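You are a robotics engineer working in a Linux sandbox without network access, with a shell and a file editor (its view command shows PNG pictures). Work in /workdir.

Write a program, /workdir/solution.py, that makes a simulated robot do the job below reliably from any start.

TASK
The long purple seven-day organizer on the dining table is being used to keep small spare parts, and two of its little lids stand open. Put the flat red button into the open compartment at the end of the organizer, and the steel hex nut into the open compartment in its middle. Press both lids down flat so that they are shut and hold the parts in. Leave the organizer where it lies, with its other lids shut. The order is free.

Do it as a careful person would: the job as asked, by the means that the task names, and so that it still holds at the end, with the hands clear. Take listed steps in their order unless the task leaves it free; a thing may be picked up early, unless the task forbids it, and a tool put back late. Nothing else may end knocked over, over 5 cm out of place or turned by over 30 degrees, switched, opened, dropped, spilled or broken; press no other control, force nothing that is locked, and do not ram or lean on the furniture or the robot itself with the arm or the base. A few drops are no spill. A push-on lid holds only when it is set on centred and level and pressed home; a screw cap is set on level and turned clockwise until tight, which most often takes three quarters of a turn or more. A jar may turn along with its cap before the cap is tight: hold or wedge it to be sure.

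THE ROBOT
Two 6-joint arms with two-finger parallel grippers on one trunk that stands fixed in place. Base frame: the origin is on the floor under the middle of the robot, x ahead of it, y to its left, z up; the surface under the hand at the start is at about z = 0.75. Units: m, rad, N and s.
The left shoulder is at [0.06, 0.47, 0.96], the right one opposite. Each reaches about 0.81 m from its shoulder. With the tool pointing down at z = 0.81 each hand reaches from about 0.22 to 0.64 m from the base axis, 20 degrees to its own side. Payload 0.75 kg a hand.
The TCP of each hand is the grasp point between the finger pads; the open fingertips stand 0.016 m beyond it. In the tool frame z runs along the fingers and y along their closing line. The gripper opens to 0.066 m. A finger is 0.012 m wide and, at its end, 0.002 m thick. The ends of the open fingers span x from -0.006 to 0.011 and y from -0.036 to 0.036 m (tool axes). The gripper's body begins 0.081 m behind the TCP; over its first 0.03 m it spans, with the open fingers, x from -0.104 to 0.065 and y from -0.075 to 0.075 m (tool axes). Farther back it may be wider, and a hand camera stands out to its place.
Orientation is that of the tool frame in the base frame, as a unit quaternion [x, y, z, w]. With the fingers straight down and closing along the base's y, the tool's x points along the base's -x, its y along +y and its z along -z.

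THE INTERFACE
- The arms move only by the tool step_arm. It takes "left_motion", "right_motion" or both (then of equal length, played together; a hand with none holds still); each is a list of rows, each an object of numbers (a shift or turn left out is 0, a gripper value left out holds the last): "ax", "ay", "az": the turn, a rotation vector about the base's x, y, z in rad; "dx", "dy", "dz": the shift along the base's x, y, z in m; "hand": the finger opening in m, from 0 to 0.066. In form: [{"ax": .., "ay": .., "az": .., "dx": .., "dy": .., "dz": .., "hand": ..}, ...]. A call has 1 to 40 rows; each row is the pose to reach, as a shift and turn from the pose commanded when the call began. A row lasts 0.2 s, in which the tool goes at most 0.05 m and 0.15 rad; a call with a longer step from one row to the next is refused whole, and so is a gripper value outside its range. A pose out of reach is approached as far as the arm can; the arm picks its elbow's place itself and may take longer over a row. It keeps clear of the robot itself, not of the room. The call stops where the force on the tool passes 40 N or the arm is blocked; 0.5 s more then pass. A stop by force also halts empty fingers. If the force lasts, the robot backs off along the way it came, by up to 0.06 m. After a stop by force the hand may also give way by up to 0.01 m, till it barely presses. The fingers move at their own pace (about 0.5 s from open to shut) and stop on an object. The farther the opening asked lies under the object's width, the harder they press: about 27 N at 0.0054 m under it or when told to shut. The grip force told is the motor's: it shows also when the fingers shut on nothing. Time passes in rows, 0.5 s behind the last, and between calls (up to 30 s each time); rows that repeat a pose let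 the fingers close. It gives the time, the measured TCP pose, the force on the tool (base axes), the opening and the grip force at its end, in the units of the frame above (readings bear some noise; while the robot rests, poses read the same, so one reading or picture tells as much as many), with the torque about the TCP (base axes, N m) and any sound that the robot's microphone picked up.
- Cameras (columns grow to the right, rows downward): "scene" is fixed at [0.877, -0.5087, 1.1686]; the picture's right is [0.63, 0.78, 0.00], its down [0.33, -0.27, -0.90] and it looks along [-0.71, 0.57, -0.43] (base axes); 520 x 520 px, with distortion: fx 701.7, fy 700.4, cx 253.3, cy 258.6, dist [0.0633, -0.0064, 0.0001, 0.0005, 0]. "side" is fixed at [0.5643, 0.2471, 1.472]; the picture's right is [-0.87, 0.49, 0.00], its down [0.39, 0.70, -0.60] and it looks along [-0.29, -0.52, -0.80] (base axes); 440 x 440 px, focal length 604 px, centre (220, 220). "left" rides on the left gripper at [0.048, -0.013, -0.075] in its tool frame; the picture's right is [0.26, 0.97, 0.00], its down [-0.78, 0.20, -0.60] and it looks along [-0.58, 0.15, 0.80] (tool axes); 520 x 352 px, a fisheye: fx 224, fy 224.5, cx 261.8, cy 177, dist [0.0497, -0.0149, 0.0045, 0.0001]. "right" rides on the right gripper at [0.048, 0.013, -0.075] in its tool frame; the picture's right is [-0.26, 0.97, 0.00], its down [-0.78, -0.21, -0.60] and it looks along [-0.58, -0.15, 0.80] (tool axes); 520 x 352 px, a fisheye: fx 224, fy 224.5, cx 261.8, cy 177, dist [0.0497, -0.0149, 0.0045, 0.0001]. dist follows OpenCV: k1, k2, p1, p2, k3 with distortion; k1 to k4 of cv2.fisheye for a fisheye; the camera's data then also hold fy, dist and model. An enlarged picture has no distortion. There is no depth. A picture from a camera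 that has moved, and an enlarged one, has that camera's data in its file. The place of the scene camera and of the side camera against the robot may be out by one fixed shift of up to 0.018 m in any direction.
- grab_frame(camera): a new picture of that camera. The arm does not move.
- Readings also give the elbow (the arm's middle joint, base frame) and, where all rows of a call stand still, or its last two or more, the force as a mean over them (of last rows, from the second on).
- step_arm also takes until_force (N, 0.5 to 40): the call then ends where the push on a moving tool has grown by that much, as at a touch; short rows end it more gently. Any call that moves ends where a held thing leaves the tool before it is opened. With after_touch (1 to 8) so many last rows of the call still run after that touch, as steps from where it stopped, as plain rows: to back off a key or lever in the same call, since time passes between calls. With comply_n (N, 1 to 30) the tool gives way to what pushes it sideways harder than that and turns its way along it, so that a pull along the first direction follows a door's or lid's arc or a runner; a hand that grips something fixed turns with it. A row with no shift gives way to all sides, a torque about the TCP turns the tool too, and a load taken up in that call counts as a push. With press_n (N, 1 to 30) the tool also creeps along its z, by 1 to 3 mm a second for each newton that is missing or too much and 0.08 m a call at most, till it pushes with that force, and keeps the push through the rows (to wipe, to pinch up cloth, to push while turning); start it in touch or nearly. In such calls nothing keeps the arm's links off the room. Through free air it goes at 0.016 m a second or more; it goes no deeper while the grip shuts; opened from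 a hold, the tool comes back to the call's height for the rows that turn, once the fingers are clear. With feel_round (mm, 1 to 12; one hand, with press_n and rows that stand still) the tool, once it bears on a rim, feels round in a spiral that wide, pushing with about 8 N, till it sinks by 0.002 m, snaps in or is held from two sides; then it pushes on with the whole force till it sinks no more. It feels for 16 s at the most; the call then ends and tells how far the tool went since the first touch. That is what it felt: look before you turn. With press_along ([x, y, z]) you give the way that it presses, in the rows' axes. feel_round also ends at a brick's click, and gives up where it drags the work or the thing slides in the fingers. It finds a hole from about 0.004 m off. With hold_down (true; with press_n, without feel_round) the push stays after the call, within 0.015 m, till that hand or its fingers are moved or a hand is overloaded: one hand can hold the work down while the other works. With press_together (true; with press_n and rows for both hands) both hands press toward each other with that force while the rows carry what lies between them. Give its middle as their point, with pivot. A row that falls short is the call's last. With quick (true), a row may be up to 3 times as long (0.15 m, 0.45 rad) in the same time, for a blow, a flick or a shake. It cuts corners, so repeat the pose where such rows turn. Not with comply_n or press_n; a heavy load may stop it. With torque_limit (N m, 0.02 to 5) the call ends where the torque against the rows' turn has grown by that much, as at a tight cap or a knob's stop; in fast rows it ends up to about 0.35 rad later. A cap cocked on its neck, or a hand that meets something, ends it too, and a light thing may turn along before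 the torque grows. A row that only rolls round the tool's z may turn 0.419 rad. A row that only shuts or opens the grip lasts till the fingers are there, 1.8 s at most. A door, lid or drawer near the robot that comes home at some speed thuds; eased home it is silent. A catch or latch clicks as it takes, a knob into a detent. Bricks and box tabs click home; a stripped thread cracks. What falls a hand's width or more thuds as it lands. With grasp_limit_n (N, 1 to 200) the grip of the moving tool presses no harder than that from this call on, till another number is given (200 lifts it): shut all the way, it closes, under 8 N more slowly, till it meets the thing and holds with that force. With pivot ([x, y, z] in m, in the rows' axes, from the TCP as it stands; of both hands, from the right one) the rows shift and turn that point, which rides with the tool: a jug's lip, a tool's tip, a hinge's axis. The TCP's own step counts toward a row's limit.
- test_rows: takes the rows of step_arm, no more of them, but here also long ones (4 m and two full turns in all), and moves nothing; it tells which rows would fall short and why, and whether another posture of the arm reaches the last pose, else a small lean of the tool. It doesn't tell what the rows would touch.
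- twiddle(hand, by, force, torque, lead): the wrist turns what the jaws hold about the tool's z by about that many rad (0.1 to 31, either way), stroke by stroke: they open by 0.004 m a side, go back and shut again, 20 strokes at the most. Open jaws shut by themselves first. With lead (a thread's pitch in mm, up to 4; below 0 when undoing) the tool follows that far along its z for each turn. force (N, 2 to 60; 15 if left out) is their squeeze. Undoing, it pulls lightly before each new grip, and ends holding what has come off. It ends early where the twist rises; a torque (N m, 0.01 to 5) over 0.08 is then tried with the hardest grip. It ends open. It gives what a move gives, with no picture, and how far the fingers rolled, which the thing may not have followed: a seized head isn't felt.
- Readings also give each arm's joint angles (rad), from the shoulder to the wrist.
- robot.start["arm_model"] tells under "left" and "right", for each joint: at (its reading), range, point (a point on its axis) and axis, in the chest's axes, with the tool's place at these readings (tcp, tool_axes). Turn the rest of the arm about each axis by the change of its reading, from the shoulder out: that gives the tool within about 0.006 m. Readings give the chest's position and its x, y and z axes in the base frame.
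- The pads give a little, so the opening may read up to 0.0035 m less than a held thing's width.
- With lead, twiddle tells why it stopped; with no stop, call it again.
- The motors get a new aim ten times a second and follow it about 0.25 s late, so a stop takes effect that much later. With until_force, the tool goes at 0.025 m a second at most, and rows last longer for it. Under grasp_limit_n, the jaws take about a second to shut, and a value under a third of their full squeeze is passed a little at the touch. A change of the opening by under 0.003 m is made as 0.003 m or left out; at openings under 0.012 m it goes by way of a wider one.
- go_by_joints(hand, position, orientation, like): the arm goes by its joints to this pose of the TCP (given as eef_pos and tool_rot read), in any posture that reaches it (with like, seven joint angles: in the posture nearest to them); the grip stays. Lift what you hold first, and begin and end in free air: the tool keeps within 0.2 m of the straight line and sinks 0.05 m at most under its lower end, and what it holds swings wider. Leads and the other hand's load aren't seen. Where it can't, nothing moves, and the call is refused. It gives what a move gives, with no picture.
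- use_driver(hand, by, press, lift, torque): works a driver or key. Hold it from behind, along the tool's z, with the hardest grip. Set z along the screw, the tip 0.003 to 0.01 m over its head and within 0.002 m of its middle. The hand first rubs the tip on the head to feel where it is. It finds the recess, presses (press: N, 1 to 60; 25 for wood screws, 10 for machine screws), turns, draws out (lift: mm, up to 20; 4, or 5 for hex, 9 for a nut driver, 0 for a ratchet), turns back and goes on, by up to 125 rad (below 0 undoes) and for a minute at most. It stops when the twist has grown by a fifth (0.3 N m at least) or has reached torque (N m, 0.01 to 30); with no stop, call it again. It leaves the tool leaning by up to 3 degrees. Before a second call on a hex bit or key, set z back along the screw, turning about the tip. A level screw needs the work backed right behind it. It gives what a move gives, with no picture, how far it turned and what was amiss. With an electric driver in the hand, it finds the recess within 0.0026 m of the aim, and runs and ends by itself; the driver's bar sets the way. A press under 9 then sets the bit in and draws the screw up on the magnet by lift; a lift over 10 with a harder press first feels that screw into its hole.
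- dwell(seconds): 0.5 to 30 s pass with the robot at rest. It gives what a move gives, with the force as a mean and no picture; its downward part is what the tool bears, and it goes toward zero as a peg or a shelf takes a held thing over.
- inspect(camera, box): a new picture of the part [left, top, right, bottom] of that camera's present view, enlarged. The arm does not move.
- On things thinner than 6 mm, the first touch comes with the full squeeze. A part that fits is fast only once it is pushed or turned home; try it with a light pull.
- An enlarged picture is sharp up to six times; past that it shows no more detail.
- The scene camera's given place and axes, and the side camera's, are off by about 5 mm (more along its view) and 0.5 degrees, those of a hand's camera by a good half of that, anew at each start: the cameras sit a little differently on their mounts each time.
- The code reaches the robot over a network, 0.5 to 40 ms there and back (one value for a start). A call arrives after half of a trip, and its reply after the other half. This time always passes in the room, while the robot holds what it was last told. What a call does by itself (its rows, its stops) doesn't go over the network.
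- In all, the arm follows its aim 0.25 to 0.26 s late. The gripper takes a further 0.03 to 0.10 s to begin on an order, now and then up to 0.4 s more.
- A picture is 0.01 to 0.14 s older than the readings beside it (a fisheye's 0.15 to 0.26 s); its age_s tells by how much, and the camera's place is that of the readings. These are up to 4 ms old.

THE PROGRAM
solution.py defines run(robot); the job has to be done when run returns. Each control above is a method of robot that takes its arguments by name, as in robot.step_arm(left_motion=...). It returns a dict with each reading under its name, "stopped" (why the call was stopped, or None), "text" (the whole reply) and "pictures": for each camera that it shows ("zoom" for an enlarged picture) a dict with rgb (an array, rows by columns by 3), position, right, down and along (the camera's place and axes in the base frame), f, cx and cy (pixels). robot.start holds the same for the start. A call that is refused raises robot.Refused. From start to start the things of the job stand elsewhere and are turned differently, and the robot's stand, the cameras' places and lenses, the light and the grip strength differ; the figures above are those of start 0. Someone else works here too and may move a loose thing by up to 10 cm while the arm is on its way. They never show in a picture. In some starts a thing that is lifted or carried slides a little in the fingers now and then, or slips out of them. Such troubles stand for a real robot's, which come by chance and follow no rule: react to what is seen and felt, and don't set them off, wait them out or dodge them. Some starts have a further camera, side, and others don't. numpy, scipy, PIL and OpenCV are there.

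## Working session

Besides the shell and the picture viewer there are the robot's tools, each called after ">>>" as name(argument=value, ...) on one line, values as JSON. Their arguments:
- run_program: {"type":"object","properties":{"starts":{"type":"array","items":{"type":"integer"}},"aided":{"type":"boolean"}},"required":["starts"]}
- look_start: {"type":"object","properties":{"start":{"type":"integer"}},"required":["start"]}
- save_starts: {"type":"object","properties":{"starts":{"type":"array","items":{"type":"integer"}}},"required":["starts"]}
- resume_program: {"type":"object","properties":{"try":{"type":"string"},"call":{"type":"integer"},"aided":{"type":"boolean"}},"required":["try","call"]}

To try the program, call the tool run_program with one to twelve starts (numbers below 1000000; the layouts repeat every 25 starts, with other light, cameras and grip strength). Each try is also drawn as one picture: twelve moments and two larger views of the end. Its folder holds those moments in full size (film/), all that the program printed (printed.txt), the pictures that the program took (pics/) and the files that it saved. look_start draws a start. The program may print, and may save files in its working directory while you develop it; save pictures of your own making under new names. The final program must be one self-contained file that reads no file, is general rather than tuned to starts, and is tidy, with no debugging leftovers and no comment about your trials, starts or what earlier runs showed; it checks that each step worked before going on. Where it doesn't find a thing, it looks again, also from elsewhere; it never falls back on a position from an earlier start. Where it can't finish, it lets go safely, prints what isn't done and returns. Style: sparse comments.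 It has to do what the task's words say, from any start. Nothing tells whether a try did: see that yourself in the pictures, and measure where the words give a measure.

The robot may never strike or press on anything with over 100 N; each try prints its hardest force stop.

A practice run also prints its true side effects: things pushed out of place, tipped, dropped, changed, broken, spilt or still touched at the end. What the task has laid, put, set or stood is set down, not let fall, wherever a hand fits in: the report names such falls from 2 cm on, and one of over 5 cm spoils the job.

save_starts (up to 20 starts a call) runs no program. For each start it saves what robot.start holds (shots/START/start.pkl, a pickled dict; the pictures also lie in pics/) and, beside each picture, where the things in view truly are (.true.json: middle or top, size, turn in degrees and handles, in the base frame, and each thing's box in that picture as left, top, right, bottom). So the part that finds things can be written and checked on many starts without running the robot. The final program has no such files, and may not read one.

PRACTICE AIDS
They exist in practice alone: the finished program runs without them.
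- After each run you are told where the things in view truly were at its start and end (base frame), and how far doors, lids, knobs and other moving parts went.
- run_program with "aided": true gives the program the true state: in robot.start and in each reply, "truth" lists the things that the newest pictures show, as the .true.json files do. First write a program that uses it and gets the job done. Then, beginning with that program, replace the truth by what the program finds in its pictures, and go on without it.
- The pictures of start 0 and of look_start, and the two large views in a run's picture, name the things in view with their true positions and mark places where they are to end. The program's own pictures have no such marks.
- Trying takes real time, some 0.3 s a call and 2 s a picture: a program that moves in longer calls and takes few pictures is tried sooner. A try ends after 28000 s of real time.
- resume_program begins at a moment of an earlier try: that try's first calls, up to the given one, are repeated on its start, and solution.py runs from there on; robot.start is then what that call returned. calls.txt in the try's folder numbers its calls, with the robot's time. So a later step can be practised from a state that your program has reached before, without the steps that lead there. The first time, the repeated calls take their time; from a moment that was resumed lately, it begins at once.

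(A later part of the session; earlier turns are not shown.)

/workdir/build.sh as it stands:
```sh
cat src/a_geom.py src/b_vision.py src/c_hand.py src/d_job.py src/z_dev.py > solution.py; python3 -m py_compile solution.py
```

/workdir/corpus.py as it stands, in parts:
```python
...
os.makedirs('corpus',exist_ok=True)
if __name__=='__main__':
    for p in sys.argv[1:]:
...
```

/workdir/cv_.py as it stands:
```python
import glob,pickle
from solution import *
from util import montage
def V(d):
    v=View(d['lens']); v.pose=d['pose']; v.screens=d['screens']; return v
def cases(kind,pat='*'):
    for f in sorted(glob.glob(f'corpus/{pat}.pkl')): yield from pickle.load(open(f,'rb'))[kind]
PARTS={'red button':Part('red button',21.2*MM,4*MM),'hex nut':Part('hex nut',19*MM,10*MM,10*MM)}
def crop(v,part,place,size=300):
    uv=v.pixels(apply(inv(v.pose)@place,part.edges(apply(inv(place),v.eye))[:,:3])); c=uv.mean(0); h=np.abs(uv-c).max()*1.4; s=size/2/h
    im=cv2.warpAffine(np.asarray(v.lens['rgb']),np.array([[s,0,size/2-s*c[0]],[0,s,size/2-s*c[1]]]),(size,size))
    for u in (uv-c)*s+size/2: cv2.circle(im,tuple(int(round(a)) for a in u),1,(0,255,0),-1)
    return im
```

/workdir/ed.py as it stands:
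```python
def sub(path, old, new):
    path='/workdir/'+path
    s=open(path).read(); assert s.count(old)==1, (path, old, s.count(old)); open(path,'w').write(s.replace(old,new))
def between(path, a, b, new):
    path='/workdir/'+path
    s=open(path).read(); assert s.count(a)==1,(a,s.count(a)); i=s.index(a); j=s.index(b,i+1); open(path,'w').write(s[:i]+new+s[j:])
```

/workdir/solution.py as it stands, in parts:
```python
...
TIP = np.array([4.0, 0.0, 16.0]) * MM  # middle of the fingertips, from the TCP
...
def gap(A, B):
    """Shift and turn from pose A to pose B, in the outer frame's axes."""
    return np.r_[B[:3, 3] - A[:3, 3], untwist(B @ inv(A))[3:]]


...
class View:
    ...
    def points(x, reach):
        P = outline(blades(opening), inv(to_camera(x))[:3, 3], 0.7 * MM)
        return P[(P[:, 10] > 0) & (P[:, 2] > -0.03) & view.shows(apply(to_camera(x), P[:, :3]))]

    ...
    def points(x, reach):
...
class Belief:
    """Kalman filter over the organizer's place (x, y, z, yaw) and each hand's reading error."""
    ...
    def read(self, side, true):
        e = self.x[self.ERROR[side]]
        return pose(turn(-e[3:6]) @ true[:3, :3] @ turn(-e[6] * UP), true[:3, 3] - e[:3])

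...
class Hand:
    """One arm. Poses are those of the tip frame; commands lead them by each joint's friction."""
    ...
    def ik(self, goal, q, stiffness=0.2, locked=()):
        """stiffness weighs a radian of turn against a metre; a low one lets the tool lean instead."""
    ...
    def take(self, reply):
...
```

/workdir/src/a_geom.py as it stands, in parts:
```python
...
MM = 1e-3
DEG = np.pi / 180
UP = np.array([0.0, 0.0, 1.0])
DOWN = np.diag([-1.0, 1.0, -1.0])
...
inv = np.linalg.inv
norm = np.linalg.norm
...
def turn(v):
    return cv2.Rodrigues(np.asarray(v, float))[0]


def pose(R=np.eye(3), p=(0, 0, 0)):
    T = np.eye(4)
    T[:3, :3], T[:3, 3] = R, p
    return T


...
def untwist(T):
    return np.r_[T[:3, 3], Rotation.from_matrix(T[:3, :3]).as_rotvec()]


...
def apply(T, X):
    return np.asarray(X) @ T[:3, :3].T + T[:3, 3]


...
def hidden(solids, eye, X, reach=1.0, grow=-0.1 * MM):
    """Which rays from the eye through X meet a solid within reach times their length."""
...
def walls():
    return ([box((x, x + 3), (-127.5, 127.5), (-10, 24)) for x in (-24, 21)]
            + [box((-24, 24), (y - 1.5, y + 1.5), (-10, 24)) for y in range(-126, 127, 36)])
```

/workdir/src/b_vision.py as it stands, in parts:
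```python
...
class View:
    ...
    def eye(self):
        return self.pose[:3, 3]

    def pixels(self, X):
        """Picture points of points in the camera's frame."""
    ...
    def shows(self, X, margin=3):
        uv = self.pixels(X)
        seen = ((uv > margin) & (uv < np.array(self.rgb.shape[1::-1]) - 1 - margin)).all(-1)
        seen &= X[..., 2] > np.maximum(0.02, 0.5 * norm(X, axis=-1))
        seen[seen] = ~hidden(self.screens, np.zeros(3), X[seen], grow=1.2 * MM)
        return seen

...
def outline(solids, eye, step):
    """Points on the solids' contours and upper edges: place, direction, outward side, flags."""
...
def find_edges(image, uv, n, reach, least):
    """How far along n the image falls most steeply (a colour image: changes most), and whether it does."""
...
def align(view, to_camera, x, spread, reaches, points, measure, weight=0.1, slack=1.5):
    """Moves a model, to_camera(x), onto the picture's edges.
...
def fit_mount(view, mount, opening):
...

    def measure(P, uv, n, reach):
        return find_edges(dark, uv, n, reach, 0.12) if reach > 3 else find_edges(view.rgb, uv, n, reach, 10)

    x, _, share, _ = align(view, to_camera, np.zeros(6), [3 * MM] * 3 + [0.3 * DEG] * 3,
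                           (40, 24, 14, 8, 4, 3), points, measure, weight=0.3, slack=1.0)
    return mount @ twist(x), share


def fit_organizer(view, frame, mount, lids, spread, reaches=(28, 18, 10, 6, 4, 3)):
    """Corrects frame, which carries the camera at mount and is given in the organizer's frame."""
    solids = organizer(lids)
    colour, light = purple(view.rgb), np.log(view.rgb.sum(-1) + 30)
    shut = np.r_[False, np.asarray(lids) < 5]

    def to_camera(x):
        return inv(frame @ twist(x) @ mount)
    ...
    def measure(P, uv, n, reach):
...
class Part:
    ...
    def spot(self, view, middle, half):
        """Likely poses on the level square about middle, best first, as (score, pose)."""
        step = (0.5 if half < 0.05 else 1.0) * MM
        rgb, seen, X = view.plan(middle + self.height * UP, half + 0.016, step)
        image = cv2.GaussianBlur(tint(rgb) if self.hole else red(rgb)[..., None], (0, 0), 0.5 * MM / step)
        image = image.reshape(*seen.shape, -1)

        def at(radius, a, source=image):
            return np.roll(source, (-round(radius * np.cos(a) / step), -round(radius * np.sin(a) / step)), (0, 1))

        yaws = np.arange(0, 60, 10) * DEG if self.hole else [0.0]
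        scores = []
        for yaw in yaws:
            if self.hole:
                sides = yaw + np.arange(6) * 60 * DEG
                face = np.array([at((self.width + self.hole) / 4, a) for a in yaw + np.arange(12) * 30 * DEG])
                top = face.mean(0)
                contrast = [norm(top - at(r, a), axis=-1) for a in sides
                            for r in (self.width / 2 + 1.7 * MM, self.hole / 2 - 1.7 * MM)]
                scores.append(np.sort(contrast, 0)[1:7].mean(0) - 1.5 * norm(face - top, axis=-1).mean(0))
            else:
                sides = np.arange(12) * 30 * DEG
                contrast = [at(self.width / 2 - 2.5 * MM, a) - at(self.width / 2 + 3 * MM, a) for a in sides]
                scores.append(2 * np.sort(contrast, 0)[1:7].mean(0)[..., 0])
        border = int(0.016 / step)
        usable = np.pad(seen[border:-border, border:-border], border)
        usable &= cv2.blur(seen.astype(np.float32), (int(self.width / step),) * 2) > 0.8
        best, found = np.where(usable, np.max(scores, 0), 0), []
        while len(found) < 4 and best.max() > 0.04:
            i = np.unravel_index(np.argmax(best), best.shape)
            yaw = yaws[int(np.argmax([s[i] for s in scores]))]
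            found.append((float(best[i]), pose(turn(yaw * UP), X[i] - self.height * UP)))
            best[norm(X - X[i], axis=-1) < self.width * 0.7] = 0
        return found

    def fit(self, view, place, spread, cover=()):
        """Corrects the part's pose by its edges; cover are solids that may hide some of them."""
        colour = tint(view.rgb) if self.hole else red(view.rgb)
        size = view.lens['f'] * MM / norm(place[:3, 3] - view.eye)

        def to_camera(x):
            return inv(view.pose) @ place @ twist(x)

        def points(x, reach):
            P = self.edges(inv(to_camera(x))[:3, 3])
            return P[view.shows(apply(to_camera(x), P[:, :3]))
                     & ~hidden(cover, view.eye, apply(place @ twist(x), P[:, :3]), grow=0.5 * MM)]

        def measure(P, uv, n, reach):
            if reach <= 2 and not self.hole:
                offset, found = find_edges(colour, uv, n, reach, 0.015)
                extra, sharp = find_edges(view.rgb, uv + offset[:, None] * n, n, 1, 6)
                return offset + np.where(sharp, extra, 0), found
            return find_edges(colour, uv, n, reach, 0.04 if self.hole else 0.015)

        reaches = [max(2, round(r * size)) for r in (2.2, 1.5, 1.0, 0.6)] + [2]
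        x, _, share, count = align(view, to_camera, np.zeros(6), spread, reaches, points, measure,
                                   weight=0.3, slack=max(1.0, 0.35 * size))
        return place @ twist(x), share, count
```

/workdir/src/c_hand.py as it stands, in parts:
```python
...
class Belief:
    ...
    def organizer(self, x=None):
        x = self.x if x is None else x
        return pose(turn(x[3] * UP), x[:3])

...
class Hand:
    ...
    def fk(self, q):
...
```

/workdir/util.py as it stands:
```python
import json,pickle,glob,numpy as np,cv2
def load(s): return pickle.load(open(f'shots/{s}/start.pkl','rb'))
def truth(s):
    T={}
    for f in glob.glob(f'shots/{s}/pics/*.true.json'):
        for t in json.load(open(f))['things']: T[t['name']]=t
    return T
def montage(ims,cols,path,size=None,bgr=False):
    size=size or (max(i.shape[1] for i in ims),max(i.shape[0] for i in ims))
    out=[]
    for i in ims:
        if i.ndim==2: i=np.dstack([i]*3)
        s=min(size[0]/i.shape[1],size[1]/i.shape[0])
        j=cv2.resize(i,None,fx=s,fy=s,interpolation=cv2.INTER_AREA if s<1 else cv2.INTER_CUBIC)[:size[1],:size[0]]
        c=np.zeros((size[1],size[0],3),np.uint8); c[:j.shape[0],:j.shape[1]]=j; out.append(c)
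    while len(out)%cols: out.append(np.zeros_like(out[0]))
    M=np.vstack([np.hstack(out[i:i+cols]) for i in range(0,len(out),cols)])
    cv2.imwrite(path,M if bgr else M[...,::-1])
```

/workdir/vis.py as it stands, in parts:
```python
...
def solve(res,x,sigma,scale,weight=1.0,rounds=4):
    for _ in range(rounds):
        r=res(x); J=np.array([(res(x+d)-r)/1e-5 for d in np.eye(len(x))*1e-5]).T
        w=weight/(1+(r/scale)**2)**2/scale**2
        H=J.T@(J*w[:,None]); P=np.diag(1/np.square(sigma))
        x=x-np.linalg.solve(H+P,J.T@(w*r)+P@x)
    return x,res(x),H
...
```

View /workdir/m.png

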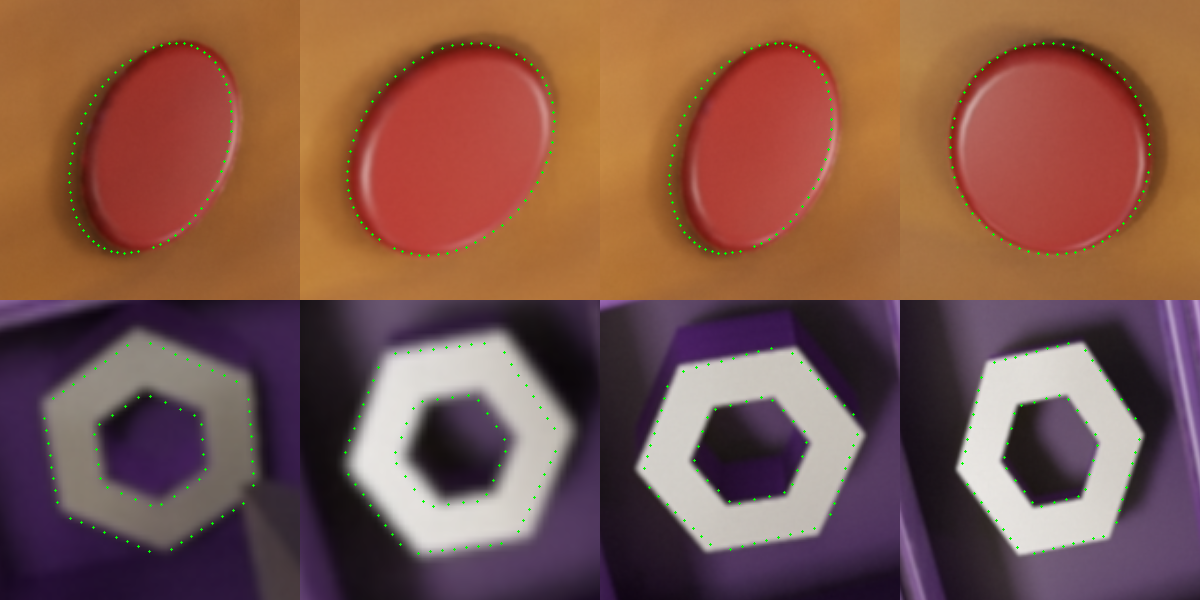

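```bash
cd /workdir && python3 - <<'E'
from ed import *
sub('src/b_vision.py','''        best, found = np.where(usable, np.max(scores, 0), 0), []
        while len(found) < 4 and best.max() > 0.04:
            i = np.unravel_index(np.argmax(best), best.shape)
            yaw = yaws[int(np.argmax([s[i] for s in scores]))]
            found.append((float(best[i]), pose(turn(yaw * UP), X[i] - self.height * UP)))
            best[norm(X - X[i], axis=-1) < self.width * 0.7] = 0
''','''        best, found = np.where(usable, np.max(scores, 0), 0), []
        while len(found) < 4 and best.max() > 0.04:
            near = norm(X - X[np.unravel_index(np.argmax(best), best.shape)], axis=-1) < self.width * 0.7
            peak = X[near & (best > 0.7 * best.max())].mean(0)
            found.append((float(best.max()), pose(p=peak - self.height * UP)))
            best[near] = 0
''')
sub('src/b_vision.py','yaws = np.arange(0, 60, 10) * DEG if self.hole else [0.0]','yaws = np.arange(0, 60, 15) * DEG if self.hole else [0.0]')
between('src/b_vision.py','''        def measure(P, uv, n, reach):
            if reach <= 2 and not self.hole:''','''        x, _, share, count = align(view, to_camera, np.zeros(6), spread, reaches, points, measure,
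                                   weight=0.3''','''        def measure(P, uv, n, reach):
            offset, found = find_edges(colour, uv, n, reach, 0.04 if self.hole else 0.015)
            inner = found & ((P[:, :3] * P[:, 6:9]).sum(1) < 0)
            if inner.sum() > 8 and (found & ~inner).sum() > 8:
                # a bright top spreads over both of its edges alike
                spill = np.average([np.median(offset[inner]), np.median(offset[found & ~inner])],
                                   weights=[self.width, self.hole])
                offset = offset - np.clip(spill, -0.5 * size, 0.9 * size)
            elif reach <= 3 and not self.hole:
                extra, sharp = find_edges(view.rgb, uv + offset[:, None] * n, n, 1, 6)
                offset = offset + np.where(sharp, extra, 0)
            return offset, found

        reaches = [max(3, round(r * size)) for r in (2.2, 2.2, 1.5, 1.0, 1.0, 0.8)]
''')
E
sh build.sh; cat > t2.py <<'E'
from cv_ import *
import sys
rows=[]
for c in cases('find',sys.argv[1] if len(sys.argv)>1 else '*'):
    v=V(c['view']);p=PARTS[c['part']]; cover=[apply(c['frame'],s) for s in walls()+organizer(c['lids'])[1:]]
    for s,pl in p.spot(v,c['middle'],c['half'])[:1]:
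        f=max([p.fit(v,pl@pose(turn(y*DEG*UP)),[3*MM]*3+[1e-4,1e-4,.15 if p.hole else 1e-4],cover) for y in((0,20,40) if p.hole else (0,))],key=lambda f:f[2])
        rows.append((c['part'][0],s,f[1],f[2],c['tag'],c['result'] is not None,None if c['result'] is None else (f[0]-c['result'])[:3,3]/MM))
for k in 'rh':
    R=[r for r in rows if r[0]==k]
    print(k,'accepted before',sum(r[5] for r in R),'share pct',np.percentile([r[2] for r in R if r[5]],[0,10,50]).round(2).tolist(),'dz',np.percentile([r[6][2] for r in R if r[5]],[0,10,50,90,100]))
    print('  others',' '.join(f'{r[4][4:]}(s{r[1]:.2f} {r[2]:.2f} {r[3]})' for r in R if (not r[5] and (r[2]>0.45 or r[1]>0.3)) or (r[5] and r[2]<0.8)))
E
python3 t2.py
```

```text
r accepted before 41 share pct [0.78, 0.89, 0.97] dz [-0.9 -0.3  2.5  3.4  7.2]
  others start7:54(s0.16 0.78 43) start14:42(s0.17 0.79 45) start4:6(s0.54 0.83 53) start4:11(s0.58 0.95 61) start4:16(s0.54 0.86 55)
h accepted before 39 share pct [1.0, 1.0, 1.0] dz [-1.8 -0.9 -0.   0.1  0.6]
  others start4:122(s1.02 1.00 67) start4:124(s0.87 1.00 72) start4:127(s1.06 1.00 72) start4:130(s1.10 0.42 30) start4:135(s1.17 1.00 72) start4:138(s1.17 0.40 29) start4:143(s1.00 1.00 72) start4:146(s1.05 0.39 28) start4:159(s0.88 1.00 65) start4:162(s0.80 0.44 32) start4:175(s1.28 1.00 72) start4:178(s1.18 0.40 29) start4:183(s0.83 1.00 72) start4:186(s0.84 0.36 26) start4:207(s1.03 1.00 66) start4:210(s0.96 0.42 30)
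```

```bash
cd /workdir && cat > t3.py <<'E'
from cv_ import *
import sys
def overlay(c,T):
    v=V(c['view']); im=np.ascontiguousarray(v.lens['rgb']).copy(); cam=inv(T@c['mount']); S=organizer(c['lids']); eye=inv(cam)[:3,3]
    P=outline(S,eye,2*MM); C=apply(cam,P[:,:3]); P=P[v.shows(C)&~hidden(v.screens,np.zeros(3),C,3,1.2*MM)&~hidden(S,eye,P[:,:3])]
    for u in v.pixels(apply(cam,P[:,:3])): cv2.circle(im,tuple(int(round(a)) for a in u),1,(0,255,0),-1)
    cv2.putText(im,c['tag'][4:]+' %.2f'%c['result'][2],(5,25),0,0.8,(255,255,0),2)
    return im
if __name__=='__main__':
    C=[c for c in cases('look',sys.argv[1]) if c['result'][3]>40]; C.sort(key=lambda c:c['result'][2])
    print(np.percentile([c['result'][2] for c in C],[0,2,5,10,50]).round(2).tolist(),len(C))
    montage([overlay(c,c['result'][0]) for c in C[:6]],3,'m.png',(480,480))
E
python3 t3.py '*'
```

```text
[0.15, 0.61, 0.71, 0.77, 0.88] 229
```

View /workdir/m.png

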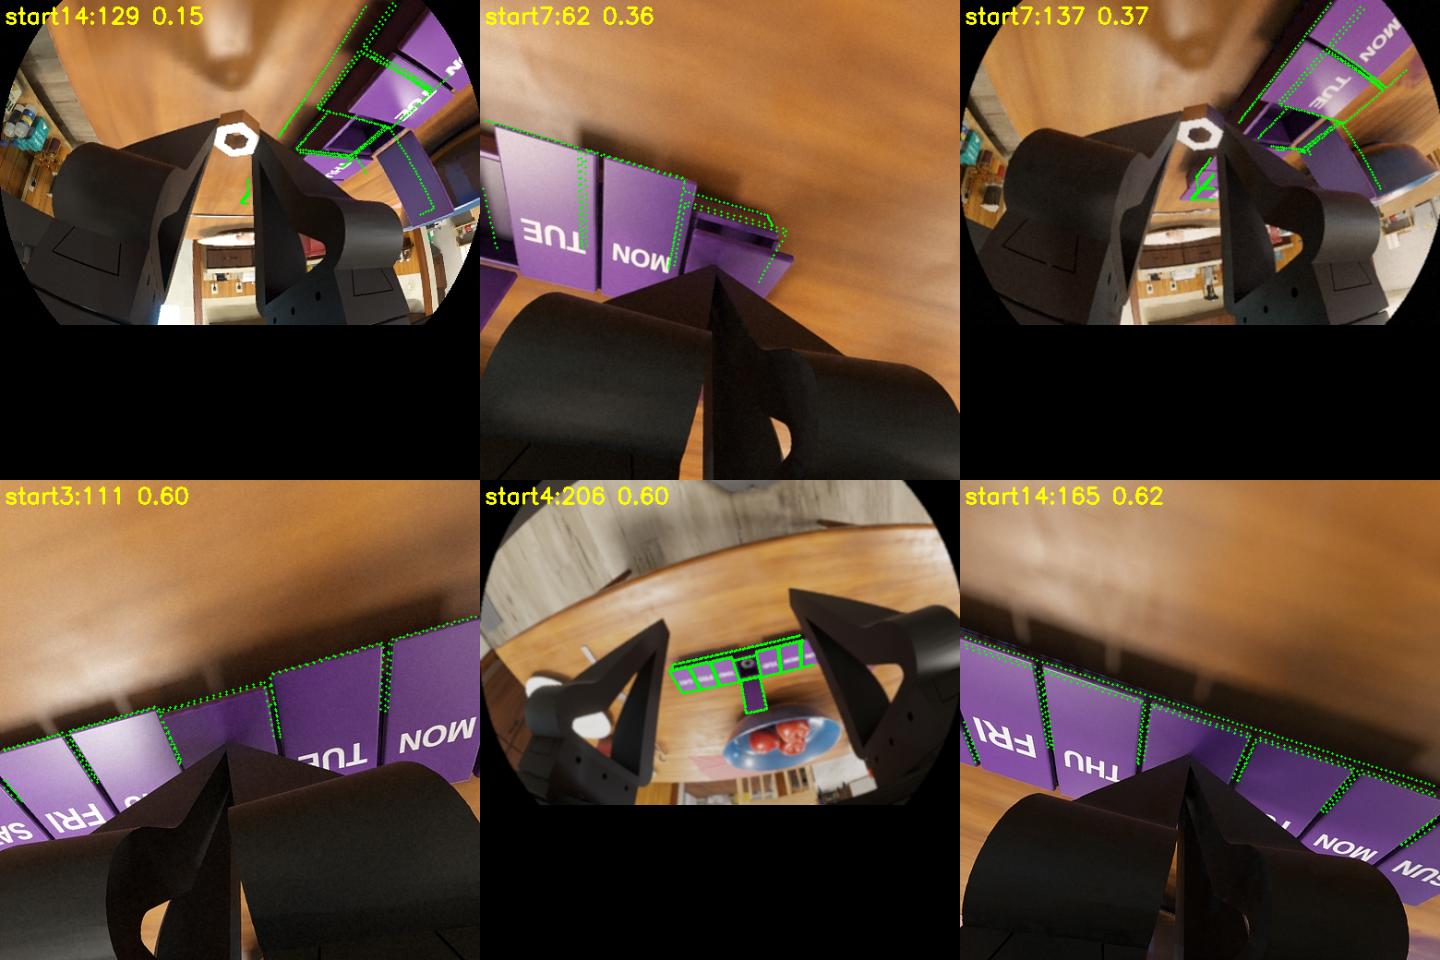

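```bash
cd /workdir && cat > jumps.py <<'E'
import sys,re,glob,numpy as np
num=lambda s:[float(x) for x in re.findall(r'-?\d+\.?\d*(?:e-?\d+)?',s)]
for pat in sys.argv[1:]:
  for d in sorted(glob.glob(f'runs/{pat}*')):
    out=[]
    for l in open(d+'/notes.txt'):
        if '] look' in l:
            n=num(l); j=np.array(n[3:6])
            if n[1]>.55 and n[2]>90 and n[11]<70 and (np.abs(j).max()>4): out.append(f'[{n[0]:.0f}]{l.split()[2][0]} j{j.round().astype(int).tolist()} at{np.round(n[9:12]).astype(int).tolist()}')
        if '] move' in l:
            n=num(l); j=np.array(n[2:5])
            if np.abs(j).max()>5: out.append(f'[{n[0]:.0f}]miss{j.round().astype(int).tolist()}')
    print(d[5:],' '.join(out).replace(', ',','))
E
python3 jumps.py 007 008
```

```text
007_start0 [2]miss[-1,2,8] [18]miss[2,-3,-6] [23]miss[2,2,6] [36]miss[1,1,6] [41]miss[1,0,5] [46]miss[1,-1,5] [73]miss[1,0,-5]
007_start7 [8]l j[4,3,-1] at[-66,54,47] [15]miss[0,-1,6] [20]miss[0,0,7] [25]miss[1,0,6] [61]miss[3,-2,8] [88]miss[2,-2,7] [105]miss[-5,-2,-7] [108]miss[0,2,7] [119]miss[1,2,6] [122]miss[5,3,5] [123]miss[-8,2,-12] [137]l j[10,3,2] at[-55,-2,29] [171]miss[5,-4,8]
008_start14 [2]miss[-3,-1,5] [43]miss[2,-1,6] [45]miss[-1,0,-10] [58]miss[3,-1,6] [71]miss[8,-3,10] [95]miss[-2,-2,-6] [113]miss[3,1,7] [129]l j[-11,-5,-4] at[-78,-10,23] [155]miss[3,-2,12] [156]l j[3,4,1] at[-6,0,56] [168]miss[6,-5,8]
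008_start2 [2]miss[-1,-1,6] [44]miss[-2,-3,-7] [119]miss[3,2,7]
008_start3 [2]miss[-2,0,8] [53]miss[4,4,7] [103]miss[-3,-1,-5] [122]miss[2,2,7]
008_start4 [2]miss[-2,0,8] [20]miss[1,0,-7] [24]miss[-1,-2,5] [28]miss[-2,-4,-8] [32]miss[3,5,6] [38]miss[2,3,8] [62]miss[-2,-1,-6] [165]miss[6,4,4] [217]miss[-2,-2,-7] [219]miss[5,3,7] [221]miss[4,3,6] [232]miss[2,1,7]
```

```bash
cd /workdir && cat > lagdata.py <<'E'
# per free move: joint angles, last heading, lag = ik(command) - q; rebuilt from the logged rows
import glob,pickle,sys
from solution import *
def collect(d):
    st,C=pickle.load(open(d+'/log.pkl','rb'))
    class R: start=st
    H={s:Hand(R,s,Belief()) for s in('left','right')}; tcp=pose(p=-TIP); out=[]
    for i,(n,k,r) in enumerate(C):
        if n!='step_arm': continue
        (s,rows),=[(a[:-7],b) for a,b in k.items() if a.endswith('_motion')]; h=H[s]; c0=h.command@tcp; q0=h.q; qs=[h.ik(h.command,h.q)]
        for w in rows:
            h.command=pose(turn([w['ax'],w['ay'],w['az']])@c0[:3,:3],c0[:3,3]+[w['dx'],w['dy'],w['dz']])@inv(tcp); qs.append(h.ik(h.command,qs[-1]))
        h.take(r)
        if r['stopped']: h.command=h.read; continue
        qs=np.array(qs); back=qs[-1]-qs[max(0,len(qs)-6)]
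        out.append(dict(run=d[5:],i=i+1,side=s,q=h.q,dq=h.q-q0,back=back,lag=qs[-1]-h.q,n=len(rows),r=norm((apply(h.read,h.wrist)-h.points[1])[:2]),st=norm(apply(h.read,h.wrist)-h.points[1]),stc=norm(apply(h.command,h.wrist)-h.points[1]),z=h.read[2,3],tip=h.read,cart=gap(h.read,h.command),F=np.array(r[s+'_contact_force']),hand=rows[-1].get('hand')))
    return out
if __name__=='__main__':
    D=[e for p in sys.argv[1:] for d in sorted(glob.glob(f'runs/{p}*')) for e in collect(d)]
    pickle.dump(D,open('lag.pkl','wb')); print(len(D))
E
python3 lagdata.py 007 008; cat > plot.py <<'E'
import cv2,numpy as np
def scatter(x,y,c,title,xl=None,yl=None,size=(460,340)):
    im=np.full((size[1],size[0],3),255,np.uint8); xl=xl or (min(x),max(x)); yl=yl or (min(y),max(y))
    P=lambda a,b:(int(40+(a-xl[0])/(xl[1]-xl[0])*(size[0]-50)),int(size[1]-20-(b-yl[0])/(yl[1]-yl[0])*(size[1]-45)))
    for t in np.linspace(*yl,7): cv2.line(im,P(xl[0],t),P(xl[1],t),(220,220,220)); cv2.putText(im,f'{t:.0f}',(0,P(xl[0],t)[1]+4),0,.4,(0,0,0))
    for t in np.linspace(*xl,6): cv2.putText(im,f'{t:.3g}',(P(t,yl[0])[0]-15,size[1]-5),0,.4,(0,0,0))
    for a,b,k in zip(x,y,c): cv2.circle(im,P(a,b),2,k,-1)
    cv2.putText(im,title,(45,15),0,.5,(0,0,0)); return im
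E
python3 - <<'E'
import pickle,numpy as np; from plot import *; from util import montage
D=[e for e in pickle.load(open('lag.pkl','rb')) if e['z']>0.785 and e['n']>3]
ims=[]
for j,xk,yl in((1,'r',(-60,30)),(2,'st',(-60,30)),(4,'st',(-30,60)),(0,'r',(-15,15)),(3,'st',(-45,45)),(5,'st',(-45,45))):
    E=[e for e in D if abs(e['dq'][j])>0.01 and abs(e['back'][j])>0.004]
    ims.append(scatter([e[xk] for e in E],[e['lag'][j]*1e3 for e in E],[(255,0,0) if e['back'][j]>0 else (0,0,255) for e in E],f'joint {j} lag vs {xk} (red +)',None,yl))
montage(ims,3,'m.png')
E
```

```text
444
```

View /workdir/m.png

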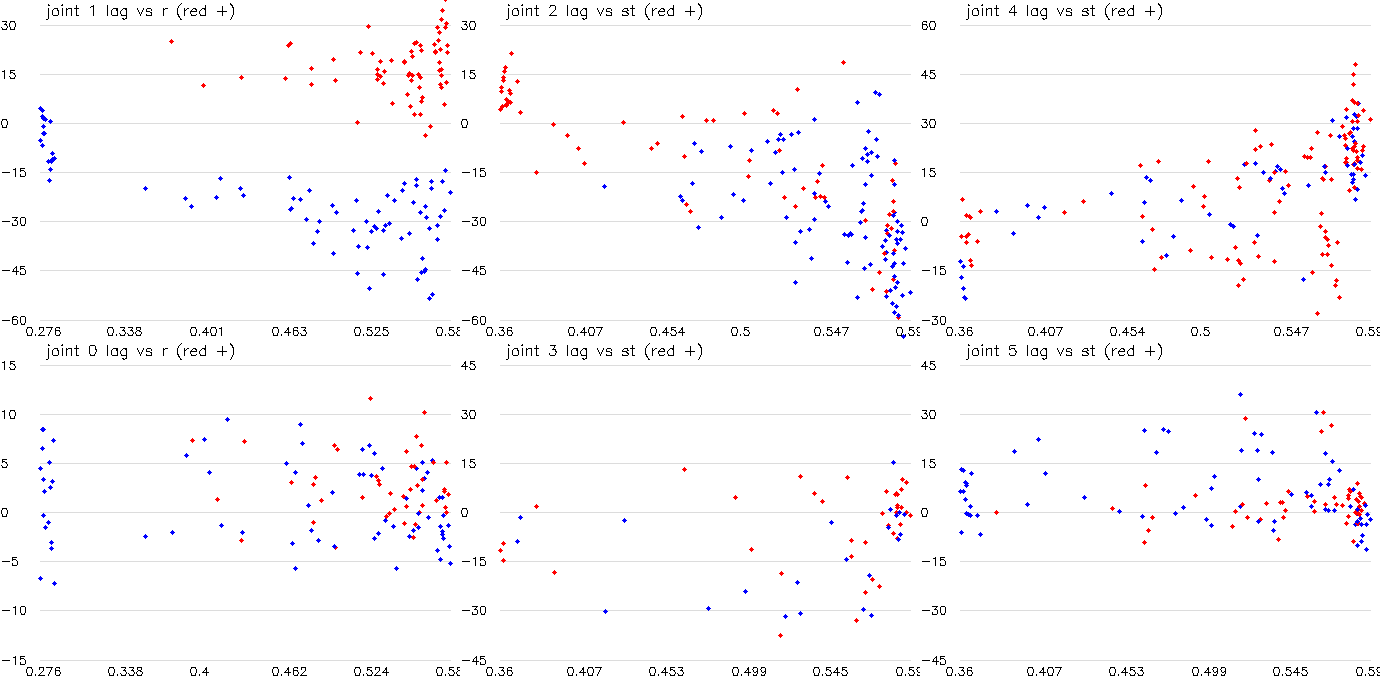

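```bash
cd /workdir && cat > an8.py <<'E'
import pickle; from solution import *; from util import load
np.set_printoptions(precision=1,suppress=True,linewidth=200)
D=[e for e in pickle.load(open('lag.pkl','rb')) if e['z']>0.785 and e['n']>3]
class R: start=load(0)
H={s:Hand(R,s,Belief()) for s in('left','right')}
for key in sorted({(e['run'],e['side']) for e in D}):
    E=[e for e in D if (e['run'],e['side'])==key]; h=H[key[1]]; A=[];b=[];jj=[]
    if len(E)<12: continue
    for e in E:
        T,J=h.fk(e['q']); Rm=T[:3,:3]; B=np.zeros((6,6)); B[:3,:3]=np.eye(3); B[3:,3:]=Rm; B[:3,3:]=np.cross(Rm.T,Rm@TIP).T
        G=-np.linalg.solve(J,B)
        for j in range(6):
            if abs(e['dq'][j])>0.008 and abs(e['back'][j])>0.004:
                s=np.sign(e['back'][j]); row=np.zeros(18); row[:6]=G[j]; g=(e['r']/0.55 if j==1 else 1); row[6+j]=s*g; row[12+j]=g; A.append(row); b.append(e['lag'][j]); jj.append(j)
    A=np.array(A);b=np.array(b)*1e3;jj=np.array(jj); w=np.ones(len(b))
    for _ in range(8):
        x=np.linalg.solve(A.T@(A*w[:,None])+np.diag([.05]*12+[.1]*6),A.T@(w*b)); r=b-A@x; w=1/(1+(r/4)**2)
    st=pickle.load(open(f'runs/{key[0]}/log.pkl','rb'))[0]
    print(key[0][4:],key[1][0],'d',x[:6],'fr',x[6:12],'st',x[12:],'res',np.array([1.48*np.median(np.abs(r[jj==j])) for j in range(6)]),'| start',np.array(st[key[1]+'_eef_pos'])*1e3,untwist(pose(Rotation.from_quat(st[key[1]+'_tool_rot']).as_matrix().T@DOWN))[3:]*1e3)
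E
python3 an8.py | sed 's/  */ /g; s/\[ /[/g'
```

```text
start0 r d [1.3 1.3 3.6 -9.6 -15.7 -1.5] fr [1.5 21.1 8.3 2.6 3.1 2.1] st [-0.2 -24. -6.1 -1.3 -2.9 0.7] res [1.3 2.2 5.3 1. 3.9 4. ] | start [352.7 -287. 993.1] [-6. -8. 2.]
start7 l d [-1.5 0.1 6. 13.8 -13. 1.2] fr [0.8 22.1 5.5 -0.2 -1.3 0. ] st [1.7 -30.3 -1.1 -0.8 -1.7 0.6] res [1.4 2.4 5.5 2.1 5.4 4. ] | start [357.8 216.7 1066. ] [8. -10. -2.]
start14 l d [-1.2 -0.8 8.7 12.2 -15.2 0.2] fr [2.9 23. 3.8 2.7 3.4 4.1] st [1.8 -30.6 -8.6 -1.3 3. 0.1] res [0.8 5.2 9. 2.7 8.9 2.5] | start [354.2 223.8 1064.7] [8. -6. 0.]
start2 r d [1.3 0.5 7.9 -10.8 -18.9 0.6] fr [1.8 23.5 7.2 1.2 0.8 3.2] st [-1.1 -25.2 -9.8 -1.1 3.1 -0.3] res [1.4 2.4 5.5 1.6 3.4 2.7] | start [440.3 -267.1 1001.4] [-6. -10. 2.]
start3 r d [-2.7 1.4 8.1 -5.5 -18.6 -4.8] fr [2.1 21.8 6.5 2.6 3.6 2.1] st [6.7 -31.9 -4.1 -1.5 1.9 2.4] res [2.6 2.1 2.9 1.2 3.6 4.3] | start [428.4 -334. 1044. ] [-2. -10. 2.]
start4 r d [0.5 -0.3 3.2 -11.7 -12.5 0.6] fr [2.6 24.9 8. -0.3 3.4 1.1] st [-1.2 -23.5 -7.9 0.2 -1.2 -0.3] res [1.5 2.9 5.7 2.9 5.4 3.3] | start [316.4 -273.9 1081.8] [-4. -6. 0.]
```

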